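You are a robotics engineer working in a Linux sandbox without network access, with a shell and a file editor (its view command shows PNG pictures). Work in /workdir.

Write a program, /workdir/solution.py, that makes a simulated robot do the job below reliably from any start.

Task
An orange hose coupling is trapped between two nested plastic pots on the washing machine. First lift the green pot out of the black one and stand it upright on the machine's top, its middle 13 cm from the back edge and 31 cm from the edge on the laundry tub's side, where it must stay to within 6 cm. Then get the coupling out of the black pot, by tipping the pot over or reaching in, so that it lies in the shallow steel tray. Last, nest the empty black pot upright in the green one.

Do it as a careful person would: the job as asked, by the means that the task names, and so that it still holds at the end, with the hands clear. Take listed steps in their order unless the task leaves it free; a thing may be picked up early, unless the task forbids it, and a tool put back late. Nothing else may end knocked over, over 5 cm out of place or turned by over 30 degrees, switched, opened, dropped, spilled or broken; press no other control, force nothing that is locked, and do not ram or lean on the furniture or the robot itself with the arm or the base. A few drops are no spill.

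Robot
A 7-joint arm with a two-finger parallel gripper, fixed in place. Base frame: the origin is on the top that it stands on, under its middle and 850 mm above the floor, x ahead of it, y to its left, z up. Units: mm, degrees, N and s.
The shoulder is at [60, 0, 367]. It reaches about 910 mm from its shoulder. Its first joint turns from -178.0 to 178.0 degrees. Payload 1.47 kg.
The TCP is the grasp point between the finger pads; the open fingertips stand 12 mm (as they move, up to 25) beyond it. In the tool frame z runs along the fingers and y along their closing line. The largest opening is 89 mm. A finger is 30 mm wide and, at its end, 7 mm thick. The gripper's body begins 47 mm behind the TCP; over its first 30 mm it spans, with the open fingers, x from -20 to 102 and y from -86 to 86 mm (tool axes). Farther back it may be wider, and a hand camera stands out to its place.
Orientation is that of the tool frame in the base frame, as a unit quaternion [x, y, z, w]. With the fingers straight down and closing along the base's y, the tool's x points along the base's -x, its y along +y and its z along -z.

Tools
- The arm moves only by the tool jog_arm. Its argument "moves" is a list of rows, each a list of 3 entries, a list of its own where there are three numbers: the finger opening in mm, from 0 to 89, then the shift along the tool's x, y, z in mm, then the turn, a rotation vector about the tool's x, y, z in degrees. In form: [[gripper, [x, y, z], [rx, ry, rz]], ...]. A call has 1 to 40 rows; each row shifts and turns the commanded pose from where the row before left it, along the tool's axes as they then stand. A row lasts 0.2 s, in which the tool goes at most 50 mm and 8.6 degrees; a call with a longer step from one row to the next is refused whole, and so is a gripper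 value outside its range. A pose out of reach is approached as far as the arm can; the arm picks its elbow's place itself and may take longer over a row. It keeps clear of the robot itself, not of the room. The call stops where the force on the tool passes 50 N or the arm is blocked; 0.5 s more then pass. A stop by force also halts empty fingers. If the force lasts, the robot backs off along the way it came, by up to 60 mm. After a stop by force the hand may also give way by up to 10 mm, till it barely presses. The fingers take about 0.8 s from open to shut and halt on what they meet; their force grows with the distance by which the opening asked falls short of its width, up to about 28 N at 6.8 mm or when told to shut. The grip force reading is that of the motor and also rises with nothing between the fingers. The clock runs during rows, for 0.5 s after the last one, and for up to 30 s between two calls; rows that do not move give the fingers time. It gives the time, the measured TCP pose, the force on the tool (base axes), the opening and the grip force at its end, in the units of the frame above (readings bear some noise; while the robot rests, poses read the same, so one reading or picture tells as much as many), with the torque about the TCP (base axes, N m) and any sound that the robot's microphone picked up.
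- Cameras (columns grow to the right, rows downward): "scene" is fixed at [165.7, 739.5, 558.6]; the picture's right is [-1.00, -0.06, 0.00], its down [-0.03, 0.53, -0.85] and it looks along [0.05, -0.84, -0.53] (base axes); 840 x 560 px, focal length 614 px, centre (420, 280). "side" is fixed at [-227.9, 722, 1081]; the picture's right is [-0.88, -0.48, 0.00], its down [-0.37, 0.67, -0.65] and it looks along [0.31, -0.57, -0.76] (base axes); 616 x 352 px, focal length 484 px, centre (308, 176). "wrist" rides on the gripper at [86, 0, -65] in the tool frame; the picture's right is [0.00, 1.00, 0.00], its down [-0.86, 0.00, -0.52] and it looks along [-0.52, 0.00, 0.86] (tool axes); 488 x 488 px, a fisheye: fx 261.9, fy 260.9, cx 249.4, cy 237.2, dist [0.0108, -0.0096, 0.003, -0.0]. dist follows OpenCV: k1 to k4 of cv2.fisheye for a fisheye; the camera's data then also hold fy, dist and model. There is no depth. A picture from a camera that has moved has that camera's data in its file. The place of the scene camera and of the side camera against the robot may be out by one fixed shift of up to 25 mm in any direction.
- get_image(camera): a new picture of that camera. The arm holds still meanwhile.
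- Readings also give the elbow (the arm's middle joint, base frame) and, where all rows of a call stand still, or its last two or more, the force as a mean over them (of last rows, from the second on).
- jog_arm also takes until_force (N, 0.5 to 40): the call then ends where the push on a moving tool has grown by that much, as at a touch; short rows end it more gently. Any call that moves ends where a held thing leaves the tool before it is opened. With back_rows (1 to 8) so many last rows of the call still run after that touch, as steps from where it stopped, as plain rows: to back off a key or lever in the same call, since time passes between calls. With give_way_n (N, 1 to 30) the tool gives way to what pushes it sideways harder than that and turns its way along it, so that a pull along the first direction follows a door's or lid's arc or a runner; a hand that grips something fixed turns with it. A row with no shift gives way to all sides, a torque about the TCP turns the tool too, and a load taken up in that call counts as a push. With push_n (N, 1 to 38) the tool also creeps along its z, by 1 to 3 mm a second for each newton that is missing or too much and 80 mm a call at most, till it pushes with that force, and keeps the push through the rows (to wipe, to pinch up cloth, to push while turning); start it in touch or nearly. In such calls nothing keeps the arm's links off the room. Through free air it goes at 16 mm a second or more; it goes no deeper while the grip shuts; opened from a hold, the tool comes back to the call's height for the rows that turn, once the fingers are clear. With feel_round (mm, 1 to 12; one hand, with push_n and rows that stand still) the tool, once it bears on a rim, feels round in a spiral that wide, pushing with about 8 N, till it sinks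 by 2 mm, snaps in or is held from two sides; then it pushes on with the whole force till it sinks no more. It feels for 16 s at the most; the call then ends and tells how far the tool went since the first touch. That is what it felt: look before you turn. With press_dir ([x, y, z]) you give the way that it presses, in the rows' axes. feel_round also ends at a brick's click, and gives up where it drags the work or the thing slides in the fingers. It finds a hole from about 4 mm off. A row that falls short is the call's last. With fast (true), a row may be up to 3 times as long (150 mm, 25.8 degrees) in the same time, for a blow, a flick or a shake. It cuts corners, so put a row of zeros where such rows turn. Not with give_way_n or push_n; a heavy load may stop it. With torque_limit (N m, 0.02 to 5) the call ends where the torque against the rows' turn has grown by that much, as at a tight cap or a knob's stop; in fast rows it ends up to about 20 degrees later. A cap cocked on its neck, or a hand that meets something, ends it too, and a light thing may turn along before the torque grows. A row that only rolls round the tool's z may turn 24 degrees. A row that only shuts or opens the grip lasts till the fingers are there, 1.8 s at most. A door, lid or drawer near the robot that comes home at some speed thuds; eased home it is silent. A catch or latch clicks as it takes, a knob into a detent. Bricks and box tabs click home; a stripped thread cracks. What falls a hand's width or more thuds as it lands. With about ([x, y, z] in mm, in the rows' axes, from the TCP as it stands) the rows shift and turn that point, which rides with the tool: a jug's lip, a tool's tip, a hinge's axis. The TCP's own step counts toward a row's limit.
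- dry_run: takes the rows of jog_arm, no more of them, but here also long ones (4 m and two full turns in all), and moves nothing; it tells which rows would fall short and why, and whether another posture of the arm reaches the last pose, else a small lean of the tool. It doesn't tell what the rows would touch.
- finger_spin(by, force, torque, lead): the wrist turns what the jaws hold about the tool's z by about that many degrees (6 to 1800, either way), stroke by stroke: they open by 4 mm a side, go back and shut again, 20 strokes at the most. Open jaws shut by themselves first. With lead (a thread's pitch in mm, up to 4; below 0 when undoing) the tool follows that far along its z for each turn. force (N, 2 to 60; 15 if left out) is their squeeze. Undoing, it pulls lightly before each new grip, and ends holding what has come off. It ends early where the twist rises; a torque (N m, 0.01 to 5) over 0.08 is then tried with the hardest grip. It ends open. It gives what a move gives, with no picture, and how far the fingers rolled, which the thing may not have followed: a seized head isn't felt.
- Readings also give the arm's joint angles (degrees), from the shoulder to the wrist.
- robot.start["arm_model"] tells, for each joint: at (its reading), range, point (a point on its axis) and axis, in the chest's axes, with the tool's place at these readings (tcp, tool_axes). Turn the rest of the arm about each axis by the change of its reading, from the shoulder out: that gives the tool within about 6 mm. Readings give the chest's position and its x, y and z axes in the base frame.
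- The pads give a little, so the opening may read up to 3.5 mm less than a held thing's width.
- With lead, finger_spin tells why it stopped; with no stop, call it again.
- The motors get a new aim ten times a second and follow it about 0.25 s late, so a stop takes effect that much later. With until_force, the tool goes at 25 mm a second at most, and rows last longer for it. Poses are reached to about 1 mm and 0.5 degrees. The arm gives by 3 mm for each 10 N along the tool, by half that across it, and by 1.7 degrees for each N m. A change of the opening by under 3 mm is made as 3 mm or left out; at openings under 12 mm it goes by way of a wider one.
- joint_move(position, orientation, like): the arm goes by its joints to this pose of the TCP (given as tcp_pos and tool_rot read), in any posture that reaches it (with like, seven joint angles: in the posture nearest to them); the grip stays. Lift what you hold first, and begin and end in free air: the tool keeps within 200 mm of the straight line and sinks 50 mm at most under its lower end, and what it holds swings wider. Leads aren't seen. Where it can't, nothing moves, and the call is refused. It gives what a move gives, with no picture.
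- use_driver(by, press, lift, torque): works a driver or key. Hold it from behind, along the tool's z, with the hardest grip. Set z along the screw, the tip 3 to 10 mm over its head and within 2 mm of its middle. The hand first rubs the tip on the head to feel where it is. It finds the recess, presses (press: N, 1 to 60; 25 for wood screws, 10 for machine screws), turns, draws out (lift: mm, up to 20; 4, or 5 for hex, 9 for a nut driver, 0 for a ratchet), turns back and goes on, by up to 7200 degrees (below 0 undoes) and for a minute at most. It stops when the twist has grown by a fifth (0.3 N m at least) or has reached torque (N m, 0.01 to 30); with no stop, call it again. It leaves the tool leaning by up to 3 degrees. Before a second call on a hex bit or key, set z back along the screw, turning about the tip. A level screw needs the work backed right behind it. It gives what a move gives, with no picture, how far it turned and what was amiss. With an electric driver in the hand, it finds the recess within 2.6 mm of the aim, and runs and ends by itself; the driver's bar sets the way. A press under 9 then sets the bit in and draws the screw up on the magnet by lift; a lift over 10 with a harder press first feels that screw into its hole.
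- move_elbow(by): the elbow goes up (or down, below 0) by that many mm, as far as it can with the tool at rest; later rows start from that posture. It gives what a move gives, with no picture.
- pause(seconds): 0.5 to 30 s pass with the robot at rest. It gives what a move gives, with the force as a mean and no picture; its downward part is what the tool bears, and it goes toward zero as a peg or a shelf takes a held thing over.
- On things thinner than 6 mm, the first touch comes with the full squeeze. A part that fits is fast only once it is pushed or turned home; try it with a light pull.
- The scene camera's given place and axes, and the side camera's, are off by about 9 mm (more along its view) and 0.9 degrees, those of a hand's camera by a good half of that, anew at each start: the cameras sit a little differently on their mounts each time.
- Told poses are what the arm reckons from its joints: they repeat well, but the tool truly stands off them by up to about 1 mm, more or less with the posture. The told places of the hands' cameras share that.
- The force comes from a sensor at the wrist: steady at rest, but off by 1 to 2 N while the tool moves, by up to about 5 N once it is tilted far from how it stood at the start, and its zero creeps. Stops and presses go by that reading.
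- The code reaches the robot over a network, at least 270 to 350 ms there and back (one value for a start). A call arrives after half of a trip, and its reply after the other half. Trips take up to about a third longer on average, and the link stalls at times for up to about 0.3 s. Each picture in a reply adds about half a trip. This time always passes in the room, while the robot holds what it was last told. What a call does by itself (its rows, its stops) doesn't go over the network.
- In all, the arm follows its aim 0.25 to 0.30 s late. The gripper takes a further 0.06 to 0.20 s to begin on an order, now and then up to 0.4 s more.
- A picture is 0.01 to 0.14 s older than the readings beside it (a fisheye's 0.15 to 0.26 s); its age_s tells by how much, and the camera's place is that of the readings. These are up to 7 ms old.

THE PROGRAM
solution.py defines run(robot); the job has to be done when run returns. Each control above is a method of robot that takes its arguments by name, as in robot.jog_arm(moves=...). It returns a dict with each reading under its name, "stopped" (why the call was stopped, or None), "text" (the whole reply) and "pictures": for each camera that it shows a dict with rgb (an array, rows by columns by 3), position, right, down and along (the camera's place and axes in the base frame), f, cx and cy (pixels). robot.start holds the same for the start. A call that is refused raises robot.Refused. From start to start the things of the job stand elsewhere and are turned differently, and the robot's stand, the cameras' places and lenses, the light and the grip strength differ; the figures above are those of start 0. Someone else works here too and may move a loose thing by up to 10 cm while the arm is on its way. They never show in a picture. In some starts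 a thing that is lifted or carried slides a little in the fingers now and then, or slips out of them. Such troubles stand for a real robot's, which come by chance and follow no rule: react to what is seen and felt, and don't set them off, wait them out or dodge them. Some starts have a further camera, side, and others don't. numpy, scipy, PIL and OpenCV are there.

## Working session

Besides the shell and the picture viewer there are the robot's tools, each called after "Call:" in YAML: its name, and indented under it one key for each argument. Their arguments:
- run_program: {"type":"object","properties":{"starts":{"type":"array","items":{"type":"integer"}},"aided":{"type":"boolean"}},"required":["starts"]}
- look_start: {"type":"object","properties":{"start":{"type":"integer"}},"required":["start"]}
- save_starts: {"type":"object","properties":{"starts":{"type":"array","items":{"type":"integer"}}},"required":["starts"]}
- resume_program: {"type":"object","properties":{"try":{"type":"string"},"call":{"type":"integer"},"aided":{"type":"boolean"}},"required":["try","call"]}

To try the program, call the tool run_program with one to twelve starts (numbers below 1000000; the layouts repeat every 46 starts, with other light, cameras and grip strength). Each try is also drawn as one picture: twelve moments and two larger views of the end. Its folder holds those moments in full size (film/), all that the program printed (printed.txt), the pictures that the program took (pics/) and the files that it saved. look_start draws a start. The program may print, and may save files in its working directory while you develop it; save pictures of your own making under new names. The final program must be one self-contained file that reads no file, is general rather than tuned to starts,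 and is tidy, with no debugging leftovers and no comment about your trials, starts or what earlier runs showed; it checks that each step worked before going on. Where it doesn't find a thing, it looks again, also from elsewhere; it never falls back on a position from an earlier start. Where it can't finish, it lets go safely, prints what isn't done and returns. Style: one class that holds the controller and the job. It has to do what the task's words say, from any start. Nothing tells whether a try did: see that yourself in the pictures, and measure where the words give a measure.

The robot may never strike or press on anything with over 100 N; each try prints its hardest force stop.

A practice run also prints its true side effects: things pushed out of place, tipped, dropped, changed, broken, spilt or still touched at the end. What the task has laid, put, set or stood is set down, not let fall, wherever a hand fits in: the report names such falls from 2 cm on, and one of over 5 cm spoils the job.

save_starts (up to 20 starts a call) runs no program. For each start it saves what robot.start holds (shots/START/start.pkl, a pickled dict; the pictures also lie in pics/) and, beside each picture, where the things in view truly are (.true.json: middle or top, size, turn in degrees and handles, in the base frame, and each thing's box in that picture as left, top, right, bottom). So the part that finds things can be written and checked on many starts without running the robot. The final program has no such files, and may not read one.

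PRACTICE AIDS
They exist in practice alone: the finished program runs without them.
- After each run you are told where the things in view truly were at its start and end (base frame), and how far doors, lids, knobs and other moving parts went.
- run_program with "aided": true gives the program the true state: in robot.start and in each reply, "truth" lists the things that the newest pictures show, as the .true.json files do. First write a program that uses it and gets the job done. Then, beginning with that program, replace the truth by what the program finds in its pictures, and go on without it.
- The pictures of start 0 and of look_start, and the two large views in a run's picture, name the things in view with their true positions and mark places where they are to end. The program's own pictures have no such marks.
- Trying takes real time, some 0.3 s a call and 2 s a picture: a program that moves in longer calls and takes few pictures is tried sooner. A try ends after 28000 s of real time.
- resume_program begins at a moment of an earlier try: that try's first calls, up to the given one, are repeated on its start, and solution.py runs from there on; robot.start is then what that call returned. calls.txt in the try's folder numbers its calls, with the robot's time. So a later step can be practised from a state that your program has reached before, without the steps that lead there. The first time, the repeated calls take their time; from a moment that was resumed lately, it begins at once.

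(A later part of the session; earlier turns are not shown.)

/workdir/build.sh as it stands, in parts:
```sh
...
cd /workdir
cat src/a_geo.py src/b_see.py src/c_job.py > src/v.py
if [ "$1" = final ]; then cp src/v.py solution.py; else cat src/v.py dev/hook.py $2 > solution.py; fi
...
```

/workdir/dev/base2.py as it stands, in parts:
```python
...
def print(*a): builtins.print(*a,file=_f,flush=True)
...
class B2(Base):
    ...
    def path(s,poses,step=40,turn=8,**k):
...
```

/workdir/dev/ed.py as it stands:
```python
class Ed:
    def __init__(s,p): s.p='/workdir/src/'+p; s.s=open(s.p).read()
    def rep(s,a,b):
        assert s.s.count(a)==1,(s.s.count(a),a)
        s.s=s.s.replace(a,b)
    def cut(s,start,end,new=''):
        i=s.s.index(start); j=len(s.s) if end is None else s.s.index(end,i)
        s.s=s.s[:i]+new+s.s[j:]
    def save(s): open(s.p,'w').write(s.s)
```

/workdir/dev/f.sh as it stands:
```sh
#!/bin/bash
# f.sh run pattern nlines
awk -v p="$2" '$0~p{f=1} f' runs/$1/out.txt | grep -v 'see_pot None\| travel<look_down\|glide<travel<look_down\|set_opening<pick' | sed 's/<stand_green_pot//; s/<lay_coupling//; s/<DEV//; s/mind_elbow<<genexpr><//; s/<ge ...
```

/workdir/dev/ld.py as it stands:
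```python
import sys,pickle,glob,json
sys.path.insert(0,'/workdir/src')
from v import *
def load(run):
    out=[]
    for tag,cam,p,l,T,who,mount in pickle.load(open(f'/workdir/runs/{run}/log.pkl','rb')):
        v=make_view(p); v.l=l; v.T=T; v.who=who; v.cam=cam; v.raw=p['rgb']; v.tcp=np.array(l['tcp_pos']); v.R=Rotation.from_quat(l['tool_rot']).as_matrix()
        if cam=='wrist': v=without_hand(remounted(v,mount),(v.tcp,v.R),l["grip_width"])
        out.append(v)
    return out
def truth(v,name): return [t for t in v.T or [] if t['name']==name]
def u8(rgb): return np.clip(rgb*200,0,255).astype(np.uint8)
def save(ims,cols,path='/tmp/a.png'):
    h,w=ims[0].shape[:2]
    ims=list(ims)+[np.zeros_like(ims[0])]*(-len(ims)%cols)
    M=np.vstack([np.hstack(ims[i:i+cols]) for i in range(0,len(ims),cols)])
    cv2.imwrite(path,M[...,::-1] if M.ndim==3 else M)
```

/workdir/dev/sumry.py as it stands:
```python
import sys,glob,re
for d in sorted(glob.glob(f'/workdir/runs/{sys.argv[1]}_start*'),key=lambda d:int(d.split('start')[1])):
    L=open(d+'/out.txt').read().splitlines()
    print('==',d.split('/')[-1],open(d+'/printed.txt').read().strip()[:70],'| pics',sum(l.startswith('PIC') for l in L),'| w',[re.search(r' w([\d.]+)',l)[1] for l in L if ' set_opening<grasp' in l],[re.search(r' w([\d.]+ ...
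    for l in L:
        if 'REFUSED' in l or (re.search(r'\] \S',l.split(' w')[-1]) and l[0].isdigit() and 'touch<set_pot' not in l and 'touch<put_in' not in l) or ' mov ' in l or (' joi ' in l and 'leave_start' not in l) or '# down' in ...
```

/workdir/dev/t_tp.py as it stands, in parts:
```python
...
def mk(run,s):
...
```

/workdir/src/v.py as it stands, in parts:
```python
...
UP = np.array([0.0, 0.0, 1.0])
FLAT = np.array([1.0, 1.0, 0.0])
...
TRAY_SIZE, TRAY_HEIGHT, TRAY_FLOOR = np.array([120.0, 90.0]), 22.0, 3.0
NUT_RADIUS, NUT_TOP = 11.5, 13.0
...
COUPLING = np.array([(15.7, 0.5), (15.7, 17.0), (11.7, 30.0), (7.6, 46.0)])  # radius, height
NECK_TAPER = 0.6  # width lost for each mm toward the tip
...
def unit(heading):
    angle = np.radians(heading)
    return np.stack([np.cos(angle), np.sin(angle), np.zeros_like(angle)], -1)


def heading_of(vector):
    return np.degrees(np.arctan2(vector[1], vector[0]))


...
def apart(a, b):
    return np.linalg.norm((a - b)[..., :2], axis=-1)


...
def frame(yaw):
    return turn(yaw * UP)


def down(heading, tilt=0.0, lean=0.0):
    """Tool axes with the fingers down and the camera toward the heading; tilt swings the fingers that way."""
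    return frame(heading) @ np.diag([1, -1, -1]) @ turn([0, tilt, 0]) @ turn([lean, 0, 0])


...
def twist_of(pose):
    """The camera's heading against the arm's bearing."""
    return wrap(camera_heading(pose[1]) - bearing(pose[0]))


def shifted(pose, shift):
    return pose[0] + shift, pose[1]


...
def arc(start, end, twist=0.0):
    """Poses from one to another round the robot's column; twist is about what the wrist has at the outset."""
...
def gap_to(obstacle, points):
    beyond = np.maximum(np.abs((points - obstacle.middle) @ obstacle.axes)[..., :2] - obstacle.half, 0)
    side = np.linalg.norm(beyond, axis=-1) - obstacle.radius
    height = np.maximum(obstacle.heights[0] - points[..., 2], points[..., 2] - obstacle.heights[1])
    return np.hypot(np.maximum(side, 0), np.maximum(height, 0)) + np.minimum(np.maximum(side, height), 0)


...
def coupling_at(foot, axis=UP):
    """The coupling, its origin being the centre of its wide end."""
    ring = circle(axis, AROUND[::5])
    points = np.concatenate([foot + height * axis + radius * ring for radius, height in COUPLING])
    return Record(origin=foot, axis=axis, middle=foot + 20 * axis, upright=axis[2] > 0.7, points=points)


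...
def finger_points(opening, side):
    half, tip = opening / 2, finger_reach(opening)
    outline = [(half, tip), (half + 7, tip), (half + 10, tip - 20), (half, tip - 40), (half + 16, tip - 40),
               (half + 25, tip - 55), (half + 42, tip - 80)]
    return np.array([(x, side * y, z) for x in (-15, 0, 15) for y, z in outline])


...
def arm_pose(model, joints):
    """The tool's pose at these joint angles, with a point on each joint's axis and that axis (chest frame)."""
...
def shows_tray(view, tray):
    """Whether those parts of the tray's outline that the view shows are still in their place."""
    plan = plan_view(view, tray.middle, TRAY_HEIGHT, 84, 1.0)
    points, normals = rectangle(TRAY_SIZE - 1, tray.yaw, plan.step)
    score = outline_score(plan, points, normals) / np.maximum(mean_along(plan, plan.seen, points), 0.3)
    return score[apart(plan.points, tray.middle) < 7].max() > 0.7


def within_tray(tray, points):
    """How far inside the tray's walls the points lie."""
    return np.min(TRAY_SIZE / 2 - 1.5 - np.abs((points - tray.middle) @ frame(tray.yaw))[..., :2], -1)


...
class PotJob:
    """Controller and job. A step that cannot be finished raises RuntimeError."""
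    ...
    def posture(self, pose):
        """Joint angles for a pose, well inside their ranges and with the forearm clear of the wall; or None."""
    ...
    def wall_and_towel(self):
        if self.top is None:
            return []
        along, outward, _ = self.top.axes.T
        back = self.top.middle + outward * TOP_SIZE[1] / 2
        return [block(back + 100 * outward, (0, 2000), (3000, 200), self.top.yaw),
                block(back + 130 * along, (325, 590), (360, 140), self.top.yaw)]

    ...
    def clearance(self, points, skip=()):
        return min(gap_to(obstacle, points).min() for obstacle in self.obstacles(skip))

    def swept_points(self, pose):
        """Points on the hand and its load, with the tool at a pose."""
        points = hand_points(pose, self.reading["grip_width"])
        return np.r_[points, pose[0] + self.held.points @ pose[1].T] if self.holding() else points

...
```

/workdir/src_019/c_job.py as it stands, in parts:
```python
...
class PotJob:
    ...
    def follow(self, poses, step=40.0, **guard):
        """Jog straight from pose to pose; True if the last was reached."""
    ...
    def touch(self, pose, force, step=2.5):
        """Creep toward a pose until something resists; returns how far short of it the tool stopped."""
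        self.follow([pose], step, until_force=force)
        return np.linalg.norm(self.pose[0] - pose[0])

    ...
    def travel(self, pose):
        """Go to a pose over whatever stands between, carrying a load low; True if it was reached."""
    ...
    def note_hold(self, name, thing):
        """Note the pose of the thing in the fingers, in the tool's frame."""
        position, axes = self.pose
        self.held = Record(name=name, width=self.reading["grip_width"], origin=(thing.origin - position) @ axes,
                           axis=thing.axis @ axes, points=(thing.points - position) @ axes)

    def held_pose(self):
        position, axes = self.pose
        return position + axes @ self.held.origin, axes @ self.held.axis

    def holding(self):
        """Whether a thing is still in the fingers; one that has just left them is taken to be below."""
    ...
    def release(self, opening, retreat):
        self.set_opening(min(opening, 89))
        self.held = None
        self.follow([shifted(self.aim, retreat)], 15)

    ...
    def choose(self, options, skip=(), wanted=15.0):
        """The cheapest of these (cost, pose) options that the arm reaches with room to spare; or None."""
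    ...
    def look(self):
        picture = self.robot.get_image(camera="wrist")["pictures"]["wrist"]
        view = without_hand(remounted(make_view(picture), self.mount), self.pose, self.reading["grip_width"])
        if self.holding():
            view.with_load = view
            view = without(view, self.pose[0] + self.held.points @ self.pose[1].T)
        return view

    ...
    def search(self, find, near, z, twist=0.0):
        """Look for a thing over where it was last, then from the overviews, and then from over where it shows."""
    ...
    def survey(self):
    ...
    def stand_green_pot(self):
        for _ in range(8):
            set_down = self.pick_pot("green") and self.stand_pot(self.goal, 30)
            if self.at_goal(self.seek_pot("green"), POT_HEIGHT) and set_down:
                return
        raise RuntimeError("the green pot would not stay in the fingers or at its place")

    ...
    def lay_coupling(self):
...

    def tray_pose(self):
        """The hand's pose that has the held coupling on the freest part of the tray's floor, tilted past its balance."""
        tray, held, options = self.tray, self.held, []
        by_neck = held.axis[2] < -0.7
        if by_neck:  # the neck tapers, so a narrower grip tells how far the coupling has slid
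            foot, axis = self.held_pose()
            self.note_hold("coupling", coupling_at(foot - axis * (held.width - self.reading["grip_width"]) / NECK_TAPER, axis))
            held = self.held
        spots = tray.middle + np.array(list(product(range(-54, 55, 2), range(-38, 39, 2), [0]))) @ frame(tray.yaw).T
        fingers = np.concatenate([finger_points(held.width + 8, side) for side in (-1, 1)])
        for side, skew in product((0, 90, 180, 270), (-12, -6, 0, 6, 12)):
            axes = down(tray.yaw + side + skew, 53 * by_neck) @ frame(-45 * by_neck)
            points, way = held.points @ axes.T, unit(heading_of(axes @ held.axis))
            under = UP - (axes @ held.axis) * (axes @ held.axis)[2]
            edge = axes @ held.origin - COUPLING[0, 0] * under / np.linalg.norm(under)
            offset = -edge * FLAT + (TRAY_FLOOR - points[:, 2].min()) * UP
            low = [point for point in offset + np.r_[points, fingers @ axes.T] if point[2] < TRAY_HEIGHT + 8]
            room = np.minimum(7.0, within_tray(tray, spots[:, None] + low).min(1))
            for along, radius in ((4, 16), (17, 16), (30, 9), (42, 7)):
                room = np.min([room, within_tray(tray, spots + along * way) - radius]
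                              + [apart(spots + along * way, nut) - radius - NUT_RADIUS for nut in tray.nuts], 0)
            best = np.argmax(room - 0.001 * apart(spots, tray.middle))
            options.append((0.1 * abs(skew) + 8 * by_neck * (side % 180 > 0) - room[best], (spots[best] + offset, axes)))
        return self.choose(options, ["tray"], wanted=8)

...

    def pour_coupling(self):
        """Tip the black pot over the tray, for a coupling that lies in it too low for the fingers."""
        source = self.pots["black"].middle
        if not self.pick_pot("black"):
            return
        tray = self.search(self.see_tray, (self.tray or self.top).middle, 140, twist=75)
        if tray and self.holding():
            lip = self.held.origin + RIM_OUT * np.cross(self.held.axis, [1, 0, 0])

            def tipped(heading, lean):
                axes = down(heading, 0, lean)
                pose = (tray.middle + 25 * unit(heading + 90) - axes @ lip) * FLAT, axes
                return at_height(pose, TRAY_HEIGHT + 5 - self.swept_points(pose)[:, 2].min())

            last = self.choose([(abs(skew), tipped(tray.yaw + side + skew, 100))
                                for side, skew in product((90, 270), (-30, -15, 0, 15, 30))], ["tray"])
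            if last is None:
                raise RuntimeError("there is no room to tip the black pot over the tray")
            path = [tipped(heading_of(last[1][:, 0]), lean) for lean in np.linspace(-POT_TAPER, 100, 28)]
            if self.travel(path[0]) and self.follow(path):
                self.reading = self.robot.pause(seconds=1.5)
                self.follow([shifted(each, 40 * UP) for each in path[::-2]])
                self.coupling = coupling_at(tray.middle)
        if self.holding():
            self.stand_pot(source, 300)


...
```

```bash
cd /workdir && cat > dev/t_tp2.py <<'EOF'
import sys; sys.path.insert(0,'dev')
from t_tp import *
def options(self,rolls,skews,tilt=53):
    tray, held, options = self.tray, self.held, []
    spots = tray.middle + np.array(list(product(range(-54, 55, 2), range(-38, 39, 2), [0]))) @ frame(tray.yaw).T
    fingers = np.concatenate([finger_points(held.width + 8, side) for side in (-1, 1)])
    for side, skew, roll in product((0, 180), skews, rolls):
        axes = down(tray.yaw + side + skew, tilt) @ frame(roll)
        points, way = held.points @ axes.T, unit(heading_of(axes @ held.axis))
        under = UP - (axes @ held.axis) * (axes @ held.axis)[2]
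        edge = axes @ held.origin - COUPLING[0, 0] * under / np.linalg.norm(under)
        offset = -edge * FLAT + (TRAY_FLOOR - points[:, 2].min()) * UP
        low = [point for point in offset + np.r_[points, fingers @ axes.T] if point[2] < TRAY_HEIGHT + 8]
        room = np.minimum(7.0, within_tray(tray, spots[:, None] + low).min(1))
        for along, radius in ((4, 16), (17, 16), (30, 9), (42, 7)):
            room = np.min([room, within_tray(tray, spots + along * way) - radius]
                          + [apart(spots + along * way, nut) - radius - NUT_RADIUS for nut in tray.nuts], 0)
        best = np.argmax(room - 0.001 * apart(spots, tray.middle))
        p=(spots[best] + offset, axes)
        cl=self.clearance(self.swept_points(p),['tray'])
        if cl>8 and self.posture(p) is not None:
            options.append((round(-room[best],1),roll,side,skew,((spots[best]-tray.middle)@frame(tray.yaw)).round()[:2].tolist(),round((offset+fingers@axes.T)[:,2].min()),round(twist_of(p))))
    return sorted(options)
for run,ss in (('019',[0,1,15,19,22,23,25,29]),('013',[7,9,12,16,18])):
  for s in ss:
    job=mk(f'{run}_start{s}',s)
    o=options(job,(-90,-45,0,45,90),(-18,-12,-6,0,6,12,18))
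    print(s,len(job.tray.nuts),*[next((x for x in o if x[1]==r),None) for r in (-90,-45,0,45,90)],sep=' | ')
EOF
python dev/t_tp2.py | sed 's/np.float64//g; s/ //g'
```

```text
0|4|((-1.3),-90,180,0,[-36.0,-26.0],15,-64)|((2.4),-45,180,-12,[-42.0,-14.0],13,-135)|None|None|((-1.8),90,180,-6,[-38.0,-22.0],15,110)
1|5|((0.0),-90,180,-12,[-40.0,-16.0],15,-71)|((1.7),-45,180,-12,[-38.0,-14.0],12,-130)|None|None|((0.2),90,180,-12,[-40.0,-16.0],15,109)
15|3|((-1.6),-90,0,-6,[38.0,22.0],15,-57)|((-1.9),-45,0,12,[14.0,-22.0],12,-110)|None|None|((-1.5),90,0,-6,[38.0,22.0],15,123)
19|3|((-1.0),-90,180,0,[-38.0,-26.0],15,-62)|((-2.0),-45,180,12,[-8.0,22.0],12,-120)|None|None|((-0.9),90,180,0,[-38.0,-26.0],15,118)
22|3|((-2.0),-90,180,0,[-38.0,-24.0],15,-60)|((0.0),-45,180,12,[-6.0,24.0],12,-120)|None|None|((-2.0),90,180,-6,[-38.0,-20.0],15,113)
23|4|((-1.6),-90,180,-6,[-36.0,-22.0],15,-60)|((1.5),-45,180,-12,[-38.0,-14.0],12,-125)|None|None|((-1.5),90,180,-6,[-36.0,-22.0],15,120)
25|4|((-1.0),-90,180,0,[-38.0,-26.0],15,-67)|((2.1),-45,180,-12,[-42.0,-14.0],12,-139)|None|None|((-1.0),90,180,0,[-38.0,-26.0],15,113)
29|4|((-1.6),-90,180,-6,[-38.0,-22.0],15,-56)|((2.7),-45,180,-12,[-42.0,-14.0],12,-121)|None|None|((-1.5),90,180,-6,[-38.0,-22.0],15,124)
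7|4|((-1.4),-90,180,0,[-36.0,-26.0],15,-57)|((2.4),-45,180,-12,[-42.0,-14.0],12,-128)|None|None|((-1.5),90,180,0,[-38.0,-26.0],15,123)
9|4|((-1.5),-90,180,0,[-38.0,-26.0],15,-53)|((1.5),-45,180,-12,[-40.0,-14.0],12,-124)|None|None|((-1.5),90,180,0,[-36.0,-26.0],15,127)
12|4|((-1.0),-90,180,0,[-38.0,-26.0],15,-63)|((2.4),-45,0,-18,[-14.0,-26.0],12,41)|((2.4),0,0,-18,[-14.0,-26.0],22,10)|None|((-1.0),90,180,0,[-38.0,-26.0],15,117)
16|3|((-1.5),-90,180,-6,[-38.0,-20.0],15,-76)|((-1.0),-45,180,12,[-10.0,22.0],12,-125)|None|((-0.7),45,0,-6,[14.0,24.0],13,-23)|((-1.7),90,180,-6,[-36.0,-22.0],15,104)
18|4|((-1.4),-90,180,0,[-38.0,-26.0],15,-56)|((2.1),-45,180,-12,[-42.0,-14.0],12,-127)|None|None|((-1.5),90,180,0,[-38.0,-26.0],15,124)
```

```bash
cd /workdir && python - <<'EOF'
import sys; sys.path.insert(0,'dev')
from ed import Ed
e=Ed('c_job.py')
e.cut('    def tray_pose(self):','    def pour_coupling(self):','''    def laying_axes(self):
        """Tool axes, each with its cost, that have the held coupling along a wall of the tray and past its balance."""
        by_neck = self.held.axis[2] < -0.7
        slants = [(53, roll) for roll in (-90, 90)] if by_neck else [(0, 0)]
        return [(0.1 * abs(skew) + 8 * by_neck * (side % 180 > 0), down(self.tray.yaw + side + skew, tilt) @ frame(roll))
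                for side, skew, (tilt, roll) in product((0, 90, 180, 270), (-12, -6, 0, 6, 12), slants)]

    def tray_pose(self, orientations):
        """The hand's pose that has the held coupling on the freest part of the tray's floor, or None."""
        if self.held.axis[2] < -0.7:  # the neck tapers, so a narrower grip tells how far the coupling has slid
            (foot, axis), slide = self.held_pose(), (self.held.width - self.reading["grip_width"]) / NECK_TAPER
            self.note_hold("coupling", coupling_at(foot - slide * axis, axis))
        tray, held, options = self.tray, self.held, []
        spots = tray.middle + np.array(list(product(range(-54, 55, 2), range(-38, 39, 2), [0]))) @ frame(tray.yaw).T
        fingers = np.concatenate([finger_points(held.width + 8, side) for side in (-1, 1)])
        for cost, axes in orientations:
            points, axis = held.points @ axes.T, axes @ held.axis
            under, way = UP - axis * axis[2], unit(heading_of(axis))
            edge = axes @ held.origin - COUPLING[0, 0] * under / np.linalg.norm(under)
            offset = -edge * FLAT + (TRAY_FLOOR - points[:, 2].min()) * UP
            low = [point for point in offset + np.r_[points, fingers @ axes.T] if point[2] < TRAY_HEIGHT + 8]
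            room = np.minimum(7.0, within_tray(tray, spots[:, None] + low).min(1))
            for along, radius in ((4, 16), (17, 16), (30, 9), (42, 7)):
                room = np.min([room, within_tray(tray, spots + along * way) - radius]
                              + [apart(spots + along * way, nut) - radius - NUT_RADIUS for nut in tray.nuts], 0)
            best = np.argmax(room - 0.001 * apart(spots, tray.middle))
            options.append((cost - room[best], (spots[best] + offset, axes)))
        return self.choose(options, ["tray"], wanted=8)

    def put_in_tray(self):
        """Lay the held coupling in the tray."""
        for _ in range(4):
            tray = self.search(self.see_tray, (self.tray or self.top).middle, 115, twist=-75)
            pose = self.tray_pose(self.laying_axes()) if tray and self.holding() else None
            ready = pose is not None and self.travel(shifted(pose, 42 * UP)) and shows_tray(self.look(), tray)
            if ready and self.holding():
                pose = self.tray_pose([(0, pose[1])]) or pose
                if self.follow([shifted(pose, 42 * UP), shifted(pose, 28 * UP)], 15):
                    self.touch(shifted(pose, -10 * UP), 2.5)
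                self.say("down", (self.pose[0] - pose[0]).round(1), ((pose[0] - tray.middle) @ frame(tray.yaw)).round())
                if self.holding() and self.pose[0][2] - pose[0][2] < 14:
                    self.coupling = coupling_at(*self.held_pose())
                    self.release(self.reading["grip_width"] + 8, 10 * UP - 40 * self.aim[1][:, 2])
            if not self.holding():
                return
        raise RuntimeError("the coupling could not be set down in the tray")

''')
e.save()
EOF
cat > dev/x_tray.py <<'EOF'


def DEV(job):
    job.survey()
    job.stand_green_pot()
    job.lay_coupling()
EOF
./build.sh dev dev/x_tray.py
```

```text
1296 solution.py
```

Call:
run_program:
  starts: [0,12,16,23,29,18]
  aided: true

```text
start 0: the program ran to its end; ended at 167 s after 67 calls; force stops 0; side effects: none; picture: runs/020_start0/film.png
truly, at the start (base frame, mm): plastic pot middle [173.0, 252.0, 93.0], turned -135.0 degrees; washing machine top top [180.0, -67.0, 0.0], turned -135.0 degrees; parts tray middle [300.0, 110.0, 11.0], turned -135.0 degrees; plastic pot middle [172.0, 252.0, 41.0], turned -135.0 degrees; sponge middle [413.0, -3.0, 16.0]; tap spout middle [759.0, 273.0, 280.0], turned to 0.0 degrees (shut 0.0, open 60.0); hex nut middle [304.0, 108.0, 8.0], turned -115.0 degrees; hex nut middle [317.0, 142.0, 8.0], turned -135.0 degrees; hex nut middle [269.0, 94.0, 8.0], turned -95.0 degrees; cold tap middle [770.0, 173.0, 81.0], turned to 0.0 degrees (shut 0.0, open 85.0)
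truly, at the end (base frame, mm): plastic pot middle [283.0, -176.0, 41.0], turned 136.0 degrees; washing machine top top [180.0, -67.0, 0.0], turned -135.0 degrees; hose coupling middle [306.0, 84.0, 19.0], turned -54.0 degrees; parts tray middle [300.0, 110.0, 11.0], turned -135.0 degrees; plastic pot middle [172.0, 252.0, 41.0], turned -135.0 degrees; sponge middle [413.0, -3.0, 16.0]; hex nut middle [270.0, 94.0, 8.0], turned -95.0 degrees; hex nut middle [304.0, 108.0, 8.0], turned -114.0 degrees; hex nut middle [318.0, 142.0, 8.0], turned -135.0 degrees; washing machine soap drawer middle [172.0, 204.0, -80.0], slid to 0.0 (shut 0.0, open 200.0); washing machine program dial middle [-21.0, 141.0, -73.0], turned to 0.0 degrees (shut 0.0, open 315.0)
truly, parts that move: tap spout turns from 0 (shut) to 60 (open) degrees: 0 at the start, 0 to 0 on the way, 0 at the end; cold tap turns from 0 (shut) to 85 (open) degrees: 0 at the start, 0 to 0 on the way, 0 at the end; washing machine soap drawer slides from 0 (shut) to 200 (open) mm: 0 at the start, 0 to 0 on the way, 0 at the end; washing machine program dial turns from 0 (shut) to 315 (open) degrees: 0 at the start, 0 to 0 on the way, 0 at the end

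start 12: the program ran to its end; ended at 157 s after 64 calls; force stops 0; side effects: none; picture: runs/020_start12/film.png
truly, at the start (base frame, mm): plastic pot middle [327.0, 298.0, 93.0], turned -135.0 degrees; washing machine top top [251.0, 4.0, 0.0], turned -135.0 degrees; parts tray middle [454.0, 157.0, 11.0], turned -135.0 degrees; plastic pot middle [327.0, 298.0, 41.0], turned -135.0 degrees; hand towel middle [280.0, -272.0, 447.0], its own corners [[357.0, -186.0, 334.0], [194.0, -336.0, 339.0], [208.0, -351.0, 332.0], [365.0, -200.0, 338.0]], 6% lying open; hex nut middle [424.0, 141.0, 8.0], turned -95.0 degrees; sponge middle [567.0, 44.0, 16.0]; hex nut middle [458.0, 154.0, 8.0], turned -115.0 degrees; hex nut middle [472.0, 189.0, 8.0], turned -135.0 degrees
truly, at the end (base frame, mm): plastic pot middle [344.0, -103.0, 41.0], turned 158.0 degrees; washing machine top top [251.0, 4.0, 0.0], turned -135.0 degrees; hose coupling middle [465.0, 130.0, 17.0], turned -66.0 degrees; parts tray middle [454.0, 157.0, 11.0], turned -135.0 degrees; plastic pot middle [328.0, 297.0, 41.0], turned -135.0 degrees; hex nut middle [424.0, 140.0, 8.0], turned -95.0 degrees; hex nut middle [458.0, 154.0, 8.0], turned -114.0 degrees; hex nut middle [472.0, 189.0, 8.0], turned -135.0 degrees; sponge middle [567.0, 44.0, 16.0]; washing machine soap drawer middle [242.0, 275.0, -80.0], slid to 0.0 (shut 0.0, open 200.0); washing machine program dial middle [50.0, 212.0, -73.0], turned to 0.0 degrees (shut 0.0, open 315.0)
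truly, parts that move: washing machine soap drawer slides from 0 (shut) to 200 (open) mm: 0 at the start, 0 to 0 on the way, 0 at the end; washing machine program dial turns from 0 (shut) to 315 (open) degrees: 0 at the start, 0 to 0 on the way, 0 at the end; washing machine power button slides from 0 (shut) to 2 (open) mm: -0 at the start, -0 to -0 on the way, -0 at the end; cold tap turns from 0 (shut) to 85 (open) degrees: 0 at the start, 0 to 0 on the way, 0 at the end; tap spout turns from 0 (shut) to 60 (open) degrees: 0 at the start, 0 to 0 on the way, 0 at the end

start 16: the program ran to its end; ended at 183 s after 80 calls; force stops 0; side effects: none; picture: runs/020_start16/film.png
truly, at the start (base frame, mm): plastic pot middle [288.0, 330.0, 93.0], turned -135.0 degrees; washing machine top top [216.0, 39.0, 0.0], turned -135.0 degrees; parts tray middle [415.0, 189.0, 11.0], turned -135.0 degrees; plastic pot middle [288.0, 330.0, 41.0], turned -135.0 degrees; hand towel middle [244.0, -236.0, 447.0], its own corners [[322.0, -151.0, 334.0], [159.0, -301.0, 339.0], [173.0, -316.0, 332.0], [330.0, -165.0, 338.0]], 6% lying open; hex nut middle [385.0, 173.0, 8.0], turned -95.0 degrees; sponge middle [528.0, 76.0, 16.0]; hex nut middle [419.0, 186.0, 8.0], turned -115.0 degrees; hex nut middle [433.0, 221.0, 8.0], turned -135.0 degrees
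truly, at the end (base frame, mm): plastic pot middle [311.0, -66.0, 41.0], turned 153.0 degrees; washing machine top top [216.0, 39.0, 0.0], turned -135.0 degrees; hose coupling middle [427.0, 163.0, 19.0], turned -40.0 degrees; parts tray middle [415.0, 188.0, 11.0], turned -135.0 degrees; plastic pot middle [287.0, 331.0, 41.0], turned -135.0 degrees; hex nut middle [385.0, 172.0, 8.0], turned -95.0 degrees; hex nut middle [420.0, 186.0, 8.0], turned -114.0 degrees; hex nut middle [433.0, 220.0, 8.0], turned -135.0 degrees; sponge middle [528.0, 76.0, 16.0]; washing machine soap drawer middle [207.0, 310.0, -80.0], slid to 0.0 (shut 0.0, open 200.0); washing machine program dial middle [15.0, 247.0, -73.0], turned to 0.0 degrees (shut 0.0, open 315.0)
truly, parts that move: washing machine soap drawer slides from 0 (shut) to 200 (open) mm: 0 at the start, 0 to 0 on the way, 0 at the end; washing machine program dial turns from 0 (shut) to 315 (open) degrees: 0 at the start, 0 to 0 on the way, 0 at the end; washing machine power button slides from 0 (shut) to 2 (open) mm: -0 at the start, -0 to -0 on the way, -0 at the end; cold tap turns from 0 (shut) to 85 (open) degrees: 0 at the start, 0 to 0 on the way, 0 at the end; tap spout turns from 0 (shut) to 60 (open) degrees: 0 at the start, 0 to 0 on the way, 0 at the end

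start 23: the program ran to its end; ended at 196 s after 79 calls; force stops 0; side effects: none; picture: runs/020_start23/film.png
truly, at the start (base frame, mm): plastic pot middle [240.0, 212.0, 93.0], turned -135.0 degrees; washing machine top top [251.0, 4.0, 0.0], turned -135.0 degrees; parts tray middle [368.0, 71.0, 11.0], turned -135.0 degrees; plastic pot middle [240.0, 212.0, 41.0], turned -135.0 degrees
truly, at the end (base frame, mm): plastic pot middle [342.0, -107.0, 41.0], turned 156.0 degrees; washing machine top top [251.0, 4.0, 0.0], turned -135.0 degrees; hose coupling middle [404.0, 76.0, 19.0], turned -43.0 degrees; parts tray middle [368.0, 71.0, 11.0], turned -135.0 degrees; plastic pot middle [241.0, 215.0, 41.0], turned -132.0 degrees; hex nut middle [337.0, 54.0, 8.0], turned -95.0 degrees; hex nut middle [372.0, 68.0, 8.0], turned -115.0 degrees; hex nut middle [385.0, 103.0, 8.0], turned -135.0 degrees; sponge middle [481.0, -42.0, 16.0]; washing machine soap drawer middle [242.0, 275.0, -80.0], slid to 0.0 (shut 0.0, open 200.0); hand towel middle [280.0, -272.0, 447.0], its own corners [[357.0, -186.0, 334.0], [194.0, -336.0, 339.0], [208.0, -352.0, 332.0], [365.0, -200.0, 338.0]], 6% lying open
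truly, parts that move: washing machine soap drawer slides from 0 (shut) to 200 (open) mm: 0 at the start, 0 to 0 on the way, 0 at the end; washing machine program dial turns from 0 (shut) to 315 (open) degrees: 0 at the start, 0 to 0 on the way, 0 at the end

start 29: the program ran to its end; ended at 151 s after 61 calls; force stops 0; side effects: none; picture: runs/020_start29/film.png
truly, at the start (base frame, mm): plastic pot middle [216.0, 187.0, 93.0], turned -135.0 degrees; washing machine top top [251.0, 4.0, 0.0], turned -135.0 degrees; parts tray middle [343.0, 46.0, 11.0], turned -135.0 degrees; plastic pot middle [216.0, 187.0, 41.0], turned -135.0 degrees; hex nut middle [361.0, 78.0, 8.0], turned -135.0 degrees; hand towel middle [280.0, -272.0, 447.0], its own corners [[357.0, -186.0, 334.0], [194.0, -336.0, 339.0], [208.0, -351.0, 332.0], [365.0, -200.0, 338.0]], 6% lying open; hex nut middle [347.0, 43.0, 8.0], turned -115.0 degrees; hex nut middle [313.0, 30.0, 8.0], turned -95.0 degrees; sponge middle [456.0, -67.0, 16.0]
truly, at the end (base frame, mm): plastic pot middle [344.0, -107.0, 41.0], turned 157.0 degrees; washing machine top top [251.0, 4.0, 0.0], turned -135.0 degrees; hose coupling middle [354.0, 19.0, 17.0], turned 112.0 degrees; parts tray middle [343.0, 46.0, 11.0], turned -135.0 degrees; plastic pot middle [216.0, 187.0, 41.0], turned -135.0 degrees; hex nut middle [312.0, 30.0, 8.0], turned -95.0 degrees; hex nut middle [347.0, 44.0, 8.0], turned -114.0 degrees; hex nut middle [361.0, 78.0, 8.0], turned -135.0 degrees; sponge middle [456.0, -67.0, 16.0]; washing machine soap drawer middle [242.0, 275.0, -80.0], slid to 0.0 (shut 0.0, open 200.0); washing machine program dial middle [50.0, 212.0, -73.0], turned to 0.0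 degrees (shut 0.0, open 315.0)
truly, parts that move: washing machine soap drawer slides from 0 (shut) to 200 (open) mm: 0 at the start, 0 to 0 on the way, 0 at the end; washing machine program dial turns from 0 (shut) to 315 (open) degrees: 0 at the start, 0 to 0 on the way, 0 at the end

start 18: the program ran to its end; ended at 146 s after 60 calls; force stops 0; side effects: none; picture: runs/020_start18/film.png
truly, at the start (base frame, mm): plastic pot middle [327.0, 239.0, 93.0], turned -135.0 degrees; washing machine top top [251.0, 4.0, 0.0], turned -135.0 degrees; parts tray middle [454.0, 98.0, 11.0], turned -135.0 degrees; plastic pot middle [327.0, 239.0, 41.0], turned -135.0 degrees; hex nut middle [472.0, 129.0, 8.0], turned -135.0 degrees; hex nut middle [424.0, 81.0, 8.0], turned -95.0 degrees; hex nut middle [458.0, 95.0, 8.0], turned -115.0 degrees
truly, at the end (base frame, mm): plastic pot middle [349.0, -107.0, 41.0], turned 162.0 degrees; washing machine top top [251.0, 4.0, 0.0], turned -135.0 degrees; hose coupling middle [463.0, 71.0, 19.0], turned 130.0 degrees; parts tray middle [454.0, 98.0, 11.0], turned -135.0 degrees; plastic pot middle [325.0, 240.0, 41.0], turned -135.0 degrees; hex nut middle [424.0, 81.0, 8.0], turned -95.0 degrees; hex nut middle [458.0, 95.0, 8.0], turned -114.0 degrees; hex nut middle [472.0, 129.0, 8.0], turned -135.0 degrees; sponge middle [567.0, -15.0, 16.0]; washing machine soap drawer middle [242.0, 275.0, -80.0], slid to 0.0 (shut 0.0, open 200.0); hand towel middle [280.0, -272.0, 447.0], its own corners [[357.0, -186.0, 334.0], [194.0, -336.0, 339.0], [208.0, -351.0, 332.0], [365.0, -200.0, 338.0]], 6% lying open
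truly, parts that move: washing machine soap drawer slides from 0 (shut) to 200 (open) mm: 0 at the start, 0 to 0 on the way, 0 at the end; washing machine program dial turns from 0 (shut) to 315 (open) degrees: 0 at the start, 0 to 0 on the way, 0 at the end; cold tap turns from 0 (shut) to 85 (open) degrees: 0 at the start, 0 to 0 on the way, 0 at the end; tap spout turns from 0 (shut) to 60 (open) degrees: 0 at the start, 0 to 0 on the way, 0 at the end
```

```bash
cd /workdir && python dev/sumry.py 020 | cut -c1-200; grep -h -B1 -A2 "# down" runs/020_start*/out.txt | sed 's/<lay_coupling//; s/<DEV//; s/stopped in row/STOP/' | cut -c1-120; dev/f.sh 020_start23 "take<pick_coupling" 40 150
```

```text
== 020_start0  | pics 14 | w [] ['9.6', '27.1']
== 020_start12  | pics 14 | w [] ['5.3', '24.5']
== 020_start16  | pics 16 | w [] ['8.4', '24.0']
    77 jog <genexpr><glide<travel<set_pot_down [322,-26,111] F[0,0,0] w0.0 [4,-6,-7,167,-30,23,39] stopped in row 12: the held thing left the tool; the command
    165 joi swing_to<travel<put_in_tray<lay_coupling [435,172,200] F[0,1,0] w26.0 [31,41,2,86,-12,105,-101] 
== 020_start18  | pics 14 | w [] ['5.3', '24.4']
== 020_start23  | pics 18 | w [] ['6.0', '31.9']
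    134 jog <genexpr><glide<travel<put_in_tray [344,120,100] F[0,0,0] w0.0 [-12,3,38,163,56,11,-18] stopped in row 8: the held thing left the tool; the commande
== 020_start29  | pics 14 | w [] ['5.2', '25.2']
157 jog touch<put_in_tray [315,92,46] F[0,0,0] w27.1 [33,40,-3,121,-11,70,-97] STOP 13: the force on the tool changed by
  # down [ 0.7  1.2 -0.8] [ -5. -25.  47.]
158 jog set_opening<release<put_in_tray [315,92,46] F[0,0,0] w34.8 [33,40,-3,121,-11,70,-97] 
160 jog release<put_in_tray [336,115,81] F[0,0,0] w34.8 [34,38,-2,116,-11,78,-97] 
--
146 jog touch<put_in_tray [470,135,47] F[-1,0,1] w24.5 [12,64,21,76,-30,98,-93] STOP 14: the force on the tool changed b
  # down [ 0.1 -0.7 -0.6] [ -5. -26.  48.]
147 jog set_opening<release<put_in_tray [469,134,47] F[0,0,0] w32.5 [12,64,21,77,-30,98,-93] 
149 jog release<put_in_tray [492,158,81] F[0,0,0] w32.5 [15,66,21,66,-29,105,-95] 
--
172 jog touch<put_in_tray [436,173,48] F[0,1,1] w24.0 [30,59,3,82,-13,92,-98] STOP 15: the force on the tool changed by 
  # down [ 0.2  0.7 -2.3] [  1. -27.  50.]
174 jog set_opening<release<put_in_tray [436,173,48] F[0,0,0] w32.0 [30,59,3,82,-13,92,-98] 
175 jog release<put_in_tray [458,196,81] F[0,1,0] w31.6 [30,61,3,72,-13,100,-99] 
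--
135 jog touch<put_in_tray [470,81,48] F[1,0,2] w24.4 [27,57,-7,86,-14,86,72] STOP 14: the force on the tool changed by a
  # down [-0.9  1.2 -0.2] [ -3. -25.  48.]
137 jog set_opening<release<put_in_tray [470,81,47] F[1,1,1] w31.9 [27,57,-7,86,-14,86,73] 
138 jog release<put_in_tray [493,104,81] F[2,0,1] w31.9 [28,58,-6,78,-13,94,72] 
--
188 jog touch<put_in_tray [401,71,54] F[0,0,0] w31.9 [-20,22,24,150,-40,13,-10] STOP 13: the force on the tool changed b
  # down [-0.2  0.1  1.1] [ 24. -24.  53.]
190 jog set_opening<release<put_in_tray [401,71,54] F[0,-1,0] w40.1 [-20,22,24,150,-40,13,-10] 
191 jog release<put_in_tray [401,70,104] F[0,0,0] w39.6 [-34,10,41,153,-20,20,-25] 
--
142 jog touch<put_in_tray [359,26,46] F[0,0,0] w25.2 [1,44,19,118,-33,77,90] STOP 15: the force on the tool changed by a
  # down [ 0.4 -0.2 -2.2] [ -5. -25.  49.]
144 jog set_opening<release<put_in_tray [358,26,46] F[0,0,0] w32.8 [1,44,19,118,-33,77,90] 
146 jog release<put_in_tray [381,48,81] F[0,0,0] w32.8 [2,42,20,113,-30,83,88] 
115 jog touch<take<pick_coupling [240,211,60] F[0,0,1] w34.1 [40,11,6,166,-14,4,10] 
117 jog set_opening<take<pick_coupling [240,211,60] F[0,0,0] w25.2 [40,11,6,166,-14,4,10] 
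118 jog take<pick_coupling [239,211,75] F[0,0,0] w25.2 [34,6,13,167,-9,8,6] 
120 jog rise_to<travel<look_down_on<search [239,211,158] F[0,0,0] w25.2 [35,-18,17,167,11,30,-7] 
PIC11 look_down_on<search<put_in_tray [(plas,[342,-107,41],0),(hose,[328,139,83],0),(part,[368,71,11],0),(plas,[240,212,41],0)]
134 jog travel<put_in_tray [344,120,100] F[0,0,0] w0.0 [-12,3,38,163,56,11,-18] STOP 8: the held thing left the tool; the commande
136 jog rise_to<travel<look_down_on<search [344,120,135] F[0,0,0] w0.0 [-12,-9,37,164,50,21,-10] 
PIC12 look_down_on [(plas,[342,-107,41],0),(hose,[274,158,14],106),(part,[368,71,11],0),(plas,[240,212,41],0)]
  # see_pot black [239.4,211.3,81.9]
  # see_coupling top [270.9,158.2,13.6] up=False 0.7
PIC13 look_down_on [(plas,[342,-107,41],0),(hose,[274,158,14],106),(part,[368,71,11],0),(plas,[240,212,41],0)]
  # see_pot black [238.7,211.1,81.4]
  # see_coupling top [271.6,157.4,13.6] up=False 0.4
155 jog set_opening [200,189,151] F[0,0,0] w45.6 [22,-31,43,174,37,36,52] 
157 jog travel<pick_coupling [292,149,112] F[0,0,1] w45.6 [-1,13,19,145,21,53,21] 
PIC14 pick_coupling [(plas,[342,-107,41],0),(hose,[274,158,14],106),(part,[368,71,11],0),(plas,[240,212,41],0)]
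  # see_coupling top [270.5,159.4,13.6] up=False 0.2
162 jog touch<take<pick_coupling [292,150,32] F[0,0,1] w45.6 [1,29,17,142,20,40,19] 
164 jog set_opening<take<pick_coupling [292,150,32] F[0,0,1] w31.9 [1,29,17,142,20,40,19] 
166 jog take<pick_coupling [292,150,47] F[0,0,1] w31.9 [1,26,17,143,20,42,19] 
168 jog rise_to<travel<look_down_on<search [292,149,140] F[0,0,1] w31.9 [-1,8,18,145,22,58,21] 
PIC15 look_down_on<search<put_in_tray [(plas,[342,-107,41],0),(hose,[326,145,89],141),(part,[368,71,11],0),(plas,[241,215,41],0)]
178 jog travel<put_in_tray [357,118,96] F[1,-1,0] w31.9 [-10,7,29,159,-12,15,50] 
180 jog travel<put_in_tray [384,92,95] F[0,0,0] w31.9 [-24,10,36,156,-20,17,9] 
182 jog travel<put_in_tray [401,70,95] F[0,0,0] w31.9 [-31,13,38,153,-24,19,-21] 
PIC16 put_in_tray [(plas,[342,-107,41],0),(hose,[397,64,67],142),(part,[368,71,11],0),(plas,[241,215,41],0)]
185 jog put_in_tray [400,70,81] F[1,0,0] w31.9 [-28,16,33,152,-31,17,-17] 
188 jog touch<put_in_tray [401,71,54] F[0,0,0] w31.9 [-20,22,24,150,-40,13,-10] STOP 13: touch
  # down [-0.2  0.1  1.1] [ 24. -24.  53.]
190 jog set_opening<release<put_in_tray [401,71,54] F[0,-1,0] w40.1 [-20,22,24,150,-40,13,-10] 
191 jog release<put_in_tray [401,70,104] F[0,0,0] w39.6 [-34,10,41,153,-20,20,-25] 
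193 jog rise_to<travel<look_down_on<search [401,70,135] F[0,-1,0] w40.1 [-38,2,49,154,-2,25,-38] 
PIC17 look_down_on [(plas,[342,-107,41],0),(hose,[404,76,19],84),(part,[368,71,11],0),(plas,[241,215,41],0)]
  # see_pot black [239.3,214.7,81.8]
  # see_coupling tray [402.5,75.3,16.6] up=False 0.7
  # mount [2.7,3.9,5.2,-0.1,-0.3,0.8] top ('[248.0,4.0,0.0]', -135.0) cpu 58
```

```bash
cd /workdir && grep -A9 "PIC13" runs/020_start16/out.txt | cut -c1-190; for s in 0 12 18 29; do grep -B4 "PIC12" runs/020_start$s/out.txt | cut -c1-130| head -4; done
```

```text
PIC13 look_down_on<search<put_in_tray<lay_coupling [(plas,[311,-66,41],0),(hose,[361,245,83],0),(part,[415,189,11],0),(plas,[287,331,41],0)]
156 jog <genexpr><glide<travel<put_in_tray [382,228,100] F[0,0,0] w26.0 [0,15,32,149,25,12,3] 
159 jog <genexpr><glide<travel<put_in_tray [403,208,99] F[0,0,0] w26.0 [-14,29,34,129,12,44,-45] 
161 jog <genexpr><glide<travel<put_in_tray [404,206,99] F[-1,0,0] w26.0 [-8,29,28,126,13,49,-50] stopped in row 3: the arm was blocked (forearm on something 
163 jog rise_to<travel<put_in_tray<lay_coupling [404,206,200] F[0,1,0] w26.0 [-12,14,32,125,18,64,-50] 
165 joi swing_to<travel<put_in_tray<lay_coupling [435,172,200] F[0,1,0] w26.0 [31,41,2,86,-12,105,-101] 
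166 jog travel<put_in_tray<lay_coupling<DEV [435,172,91] F[0,1,0] w25.2 [30,53,2,85,-13,94,-98] 
PIC14 put_in_tray<lay_coupling<DEV [(plas,[311,-66,41],0),(hose,[418,154,72],53),(part,[415,189,11],0),(plas,[287,331,41],0)]
168 jog put_in_tray<lay_coupling<DEV [437,173,78] F[0,0,0] w25.2 [30,55,2,84,-13,94,-98] 
172 jog touch<put_in_tray<lay_coupling<DEV [436,173,48] F[0,1,1] w24.0 [30,59,3,82,-13,92,-98] stopped in row 15: the force on the tool changed by as much 
144 jog <genexpr><glide<travel<put_in_tray [271,156,97] F[-1,0,-1] w27.1 [35,-2,7,169,73,11,-29] 
146 jog <genexpr><glide<travel<put_in_tray [289,133,96] F[0,0,0] w27.1 [22,7,-5,156,39,40,-68] 
149 jog <genexpr><glide<travel<put_in_tray [304,110,92] F[0,0,0] w27.1 [25,25,-6,132,10,65,-88] 
151 jog <genexpr><glide<travel<put_in_tray [314,92,88] F[0,0,0] w27.1 [32,34,-2,124,-12,75,-97] 
133 jog <genexpr><glide<travel<put_in_tray [428,195,100] F[0,0,0] w24.8 [7,17,18,144,30,15,0] 
135 jog <genexpr><glide<travel<put_in_tray [445,173,99] F[0,0,0] w24.8 [-9,29,24,125,17,46,-48] 
138 jog <genexpr><glide<travel<put_in_tray [460,152,95] F[0,0,0] w24.8 [-1,49,23,91,-8,84,-73] 
140 jog <genexpr><glide<travel<put_in_tray [470,135,89] F[0,0,0] w24.8 [11,58,22,79,-30,100,-93] 
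120 jog <genexpr><glide<travel<look_down_on [369,210,158] F[0,0,0] w24.4 [28,1,6,148,0,31,46] 
122 jog <genexpr><glide<travel<look_down_on [404,179,116] F[0,0,0] w24.4 [26,10,2,146,-1,23,87] 
PIC11 look_down_on<search<put_in_tray<lay_coupling [(plas,[349,-107,41],0),(hose,[404,178,84],0),(part,[454,98,11],0),(plas,[325,2
130 jog <genexpr><glide<travel<put_in_tray [470,81,90] F[1,1,2] w24.4 [27,52,-7,88,-14,90,72] 
126 jog <genexpr><glide<travel<look_down_on [273,157,157] F[0,0,0] w25.6 [15,-22,26,169,18,32,40] 
130 jog <genexpr><glide<travel<look_down_on [311,121,115] F[0,0,0] w25.6 [-4,-6,33,167,11,18,84] 
PIC11 look_down_on<search<put_in_tray<lay_coupling [(plas,[344,-107,41],0),(hose,[311,120,84],1),(part,[343,46,11],0),(plas,[216,1
137 jog <genexpr><glide<travel<put_in_tray [358,26,90] F[0,0,0] w25.6 [-1,37,21,120,-31,81,88] 
```

```bash
cd /workdir && grep -n "blocked" runs/020_start16/calls.txt | cut -c1-400; python - <<'EOF'
import sys,pickle; sys.path.insert(0,'dev')
from ld import *
st=pickle.load(open('shots/16/start.pkl','rb')); M=st['arm_model']
print(np.round(arm_pose(M,[-8,29,28,126,13,49,-50])[2]+[0,0,367]))
job=PotJob(Record(start=st)); job.top=Record(middle=np.array([216,39,0.]),yaw=-135.,axes=frame(-135.))
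P=np.linspace(*(arm_pose(M,[-8,29,28,126,13,49,-50])[2]+[0,0,367])[[3,5]],8)
print([gap_to(o,P).min().round() for o in job.wall_and_towel()])
EOF
ls runs/020_start16/film | head -20; grep -c blocked runs/019_start*/out.txt runs/013_start*/out.txt | grep -v ':0'
```

```text
[[ 60.   0. 367.]
 [ 60.   0. 367.]
 [201. -20. 623.]
 [244.  -1. 601.]
 [445. 124. 341.]
 [445. 124. 341.]
 [471. 165. 228.]]
[np.float64(173.0), np.float64(139.0)]
00_0s.png
01_12s.png
02_28s.png
03_42s.png
04_65s.png
05_81s.png
06_100s.png
07_115s.png
08_131s.png
09_149s.png
10_168s.png
11_183s.png
runs/019_start15/out.txt:1
```

```bash
cd /workdir && grep blocked runs/019_start15/out.txt runs/020_start16/out.txt| cut -c1-260; sed -n 66,72p runs/020_start16/calls.txt | cut -c1-200; grep -rh -o "blocked.*" runs/*/out.txt | cut -c1-70 | sort | uniq -c; python - <<'EOF'
import cv2,numpy as np
a=cv2.imread('/workdir/runs/020_start16/film/09_149s.png'); b=cv2.imread('/workdir/runs/020_start16/film/10_168s.png'); print(a.shape)
cv2.imwrite('/tmp/a.png',np.hstack([a,b]))
EOF
```

```text
runs/019_start15/out.txt:251 jog touch<take<pick_pot<nest_black_pot [276,76,96] F[0,0,0] w36.0 [-19,-9,46,174,-13,16,31] stopped in row 14: the arm was blocked (arm near the robot's
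runs/020_start16/out.txt:161 jog <genexpr><glide<travel<put_in_tray [404,206,99] F[-1,0,0] w26.0 [-8,29,28,126,13,49,-50] stopped in row 3: the arm was blocked (forearm on something 
66 156.1 s jog_arm
67 158.7 s jog_arm
68 160.8 s jog_arm
69 162.8 s jog_arm
70 164.8 s joint_move
71 166.4 s jog_arm
72 166.7 s get_image
      1 blocked (arm near the robot's
      1 blocked (arm near the robot's body); the
      2 blocked (forearm on something
     30 blocked (forearm on something 
      2 blocked (forearm on something outside); 
      1 blocked (hand on something outside); the
      9 blocked; the commanded pose is
      1 blocked; the commanded pose is now the m
      1 blocked; the commanded pose is now the measured one
(400, 640, 3)
```

View /tmp/a.png

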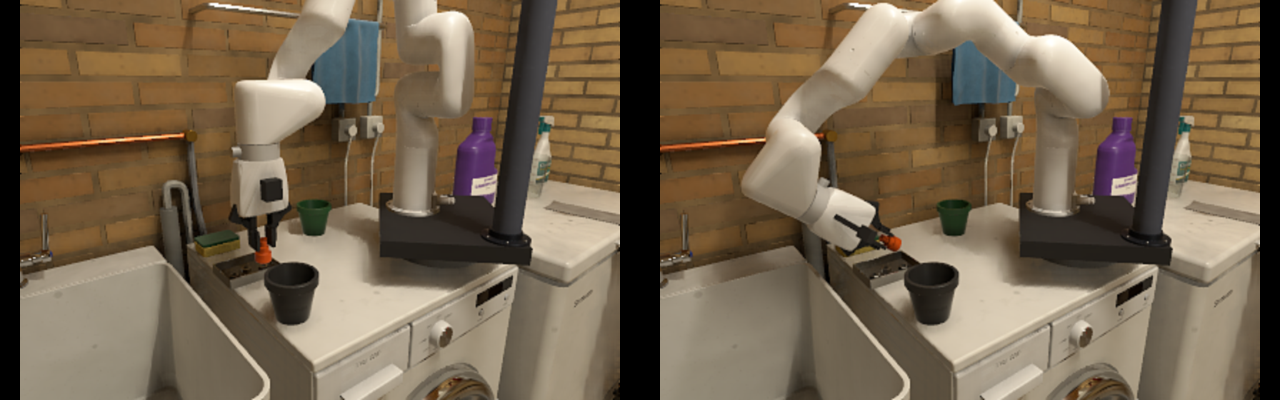

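```bash
cd /workdir && python - <<'EOF'
import sys; sys.path.insert(0,'dev')
from ed import Ed
e=Ed('c_job.py')
e.cut('    def laying_axes(self):','    def tray_pose(self','''    def laying_axes(self):
        """Tool axes, each with its cost, that have the held coupling along a wall of the tray and past its balance."""
        by_neck, options = self.held.axis[2] < -0.7, []
        for side, skew, roll in product((0, 90, 180, 270), (-12, -6, 0, 6, 12), (-90, 90) if by_neck else (0,)):
            axes = down(self.tray.yaw + side + skew, 53 * by_neck) @ frame(roll)
            twisting = abs(twist_of((self.tray.middle, axes)) - twist_of(self.aim))
            options.append((0.1 * abs(skew) + 0.03 * twisting + 8 * by_neck * (side % 180 > 0), axes))
        return options

''')
e.save()
EOF
cat > dev/t_tp3.py <<'EOF'
import sys; sys.path.insert(0,'dev')
from t_tp import *
for run,ss in (('019',[0,1,15,19,22,23,24,25,26,27,28,29]),('013',[7,9,12,13,14,16,17,18,20,21])):
  for s in ss:
    job=mk(f'{run}_start{s}',s)
    p=job.tray_pose(job.laying_axes())
    path=arc(job.aim,p)
    bad=sum(job.posture(q) is None for q in path)
    print(s,len(job.tray.nuts),((p[0]-job.tray.middle)@frame(job.tray.yaw)).round(),'tw',round(twist_of(job.aim)),round(twist_of(p)),job.posture(p).round(),'room',round(job.clearance(job.swept_points(p),['tray'])),len(path),bad)
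EOF
./build.sh; python dev/t_tp3.py
```

```text
1292 solution.py
0 4 [ -2. -26.  48.] tw -93 -64 [ 30.  40.   0. 121. -13.  71.  85.] room 130 9 0
1 5 [ -5. -22.  48.] tw -93 -59 [ 26.  40.   0. 122. -16.  71.  84.] room 87 9 0
15 3 [ 1. 26. 48.] tw -89 -51 [-26.  39.   0. 123. -20.  69.  82.] room 35 9 0
19 3 [ -4. -26.  48.] tw -92 -62 [ 27.  43.   0. 115. -15.  74.  83.] room 64 9 0
22 3 [ -3. -24.  48.] tw 0 -60 [ 26.  42.   0. 118. -15.  72.  83.] room 34 11 0
23 4 [  0. -26.  48.] tw -90 -54 [ 22.  45.   0. 111. -19.  76.  80.] room 78 9 0
24 4 [ -4. -26.  48.] tw -90 -53 [ 20.  43.   0. 114. -20.  74.  81.] room 97 9 0
25 4 [ -3. -26.  48.] tw -88 -67 [ 30.  52.   0.  96. -12.  84.  82.] room 106 9 0
26 4 [ -4. -26.  48.] tw -90 -51 [ 20.  42.   0. 117. -21.  73.  81.] room 49 9 0
27 4 [ -4. -26.  48.] tw -90 -72 [ 33.  45.   0. 111.  -9.  77.  85.] room 128 9 0
28 5 [ -8. -20.  49.] tw -92 -60 [ 27.  40.   0. 121. -15.  71.  84.] room 53 9 0
29 4 [ -1. -26.  48.] tw -91 -50 [ 20.  42.   0. 118. -21.  72.  81.] room 45 9 0
7 4 [ -1. -26.  48.] tw -89 -57 [ 23.  48.   0. 104. -17.  79.  80.] room 111 9 0
9 4 [ -4. -26.  48.] tw -90 -53 [ 20.  43.   0. 114. -20.  74.  81.] room 56 9 0
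12 4 [ -4. -26.  48.] tw -86 -63 [ 27.  61.   0.  77. -15.  93.  78.] room 111 9 0
13 3 [ -4. -26.  48.] tw -90 -71 [ 33.  45.   0. 111. -10.  77.  85.] room 131 9 0
14 4 [ -4. -26.  48.] tw -88 -57 [ 23.  49.   0. 103. -18.  80.  80.] room 96 9 0
16 3 [ -3. -24.  48.] tw -86 -70 [ 31.  58.   0.  83. -11.  91.  82.] room 113 9 0
17 3 [ -2. -26.  48.] tw -91 -62 [ 28.  44.   0. 113. -14.  75.  83.] room 73 9 0
18 4 [ -3. -26.  48.] tw -87 -56 [ 21.  57.   0.  86. -19.  88.  76.] room 71 9 0
20 3 [18. 26. 48.] tw -90 -80 [ 38.  47.   0. 106.  -5.  79.  87.] room 96 9 0
21 5 [ -3. -26.  48.] tw -88 -52 [ 20.  50.   0. 101. -21.  80.  78.] room 77 9 0
```

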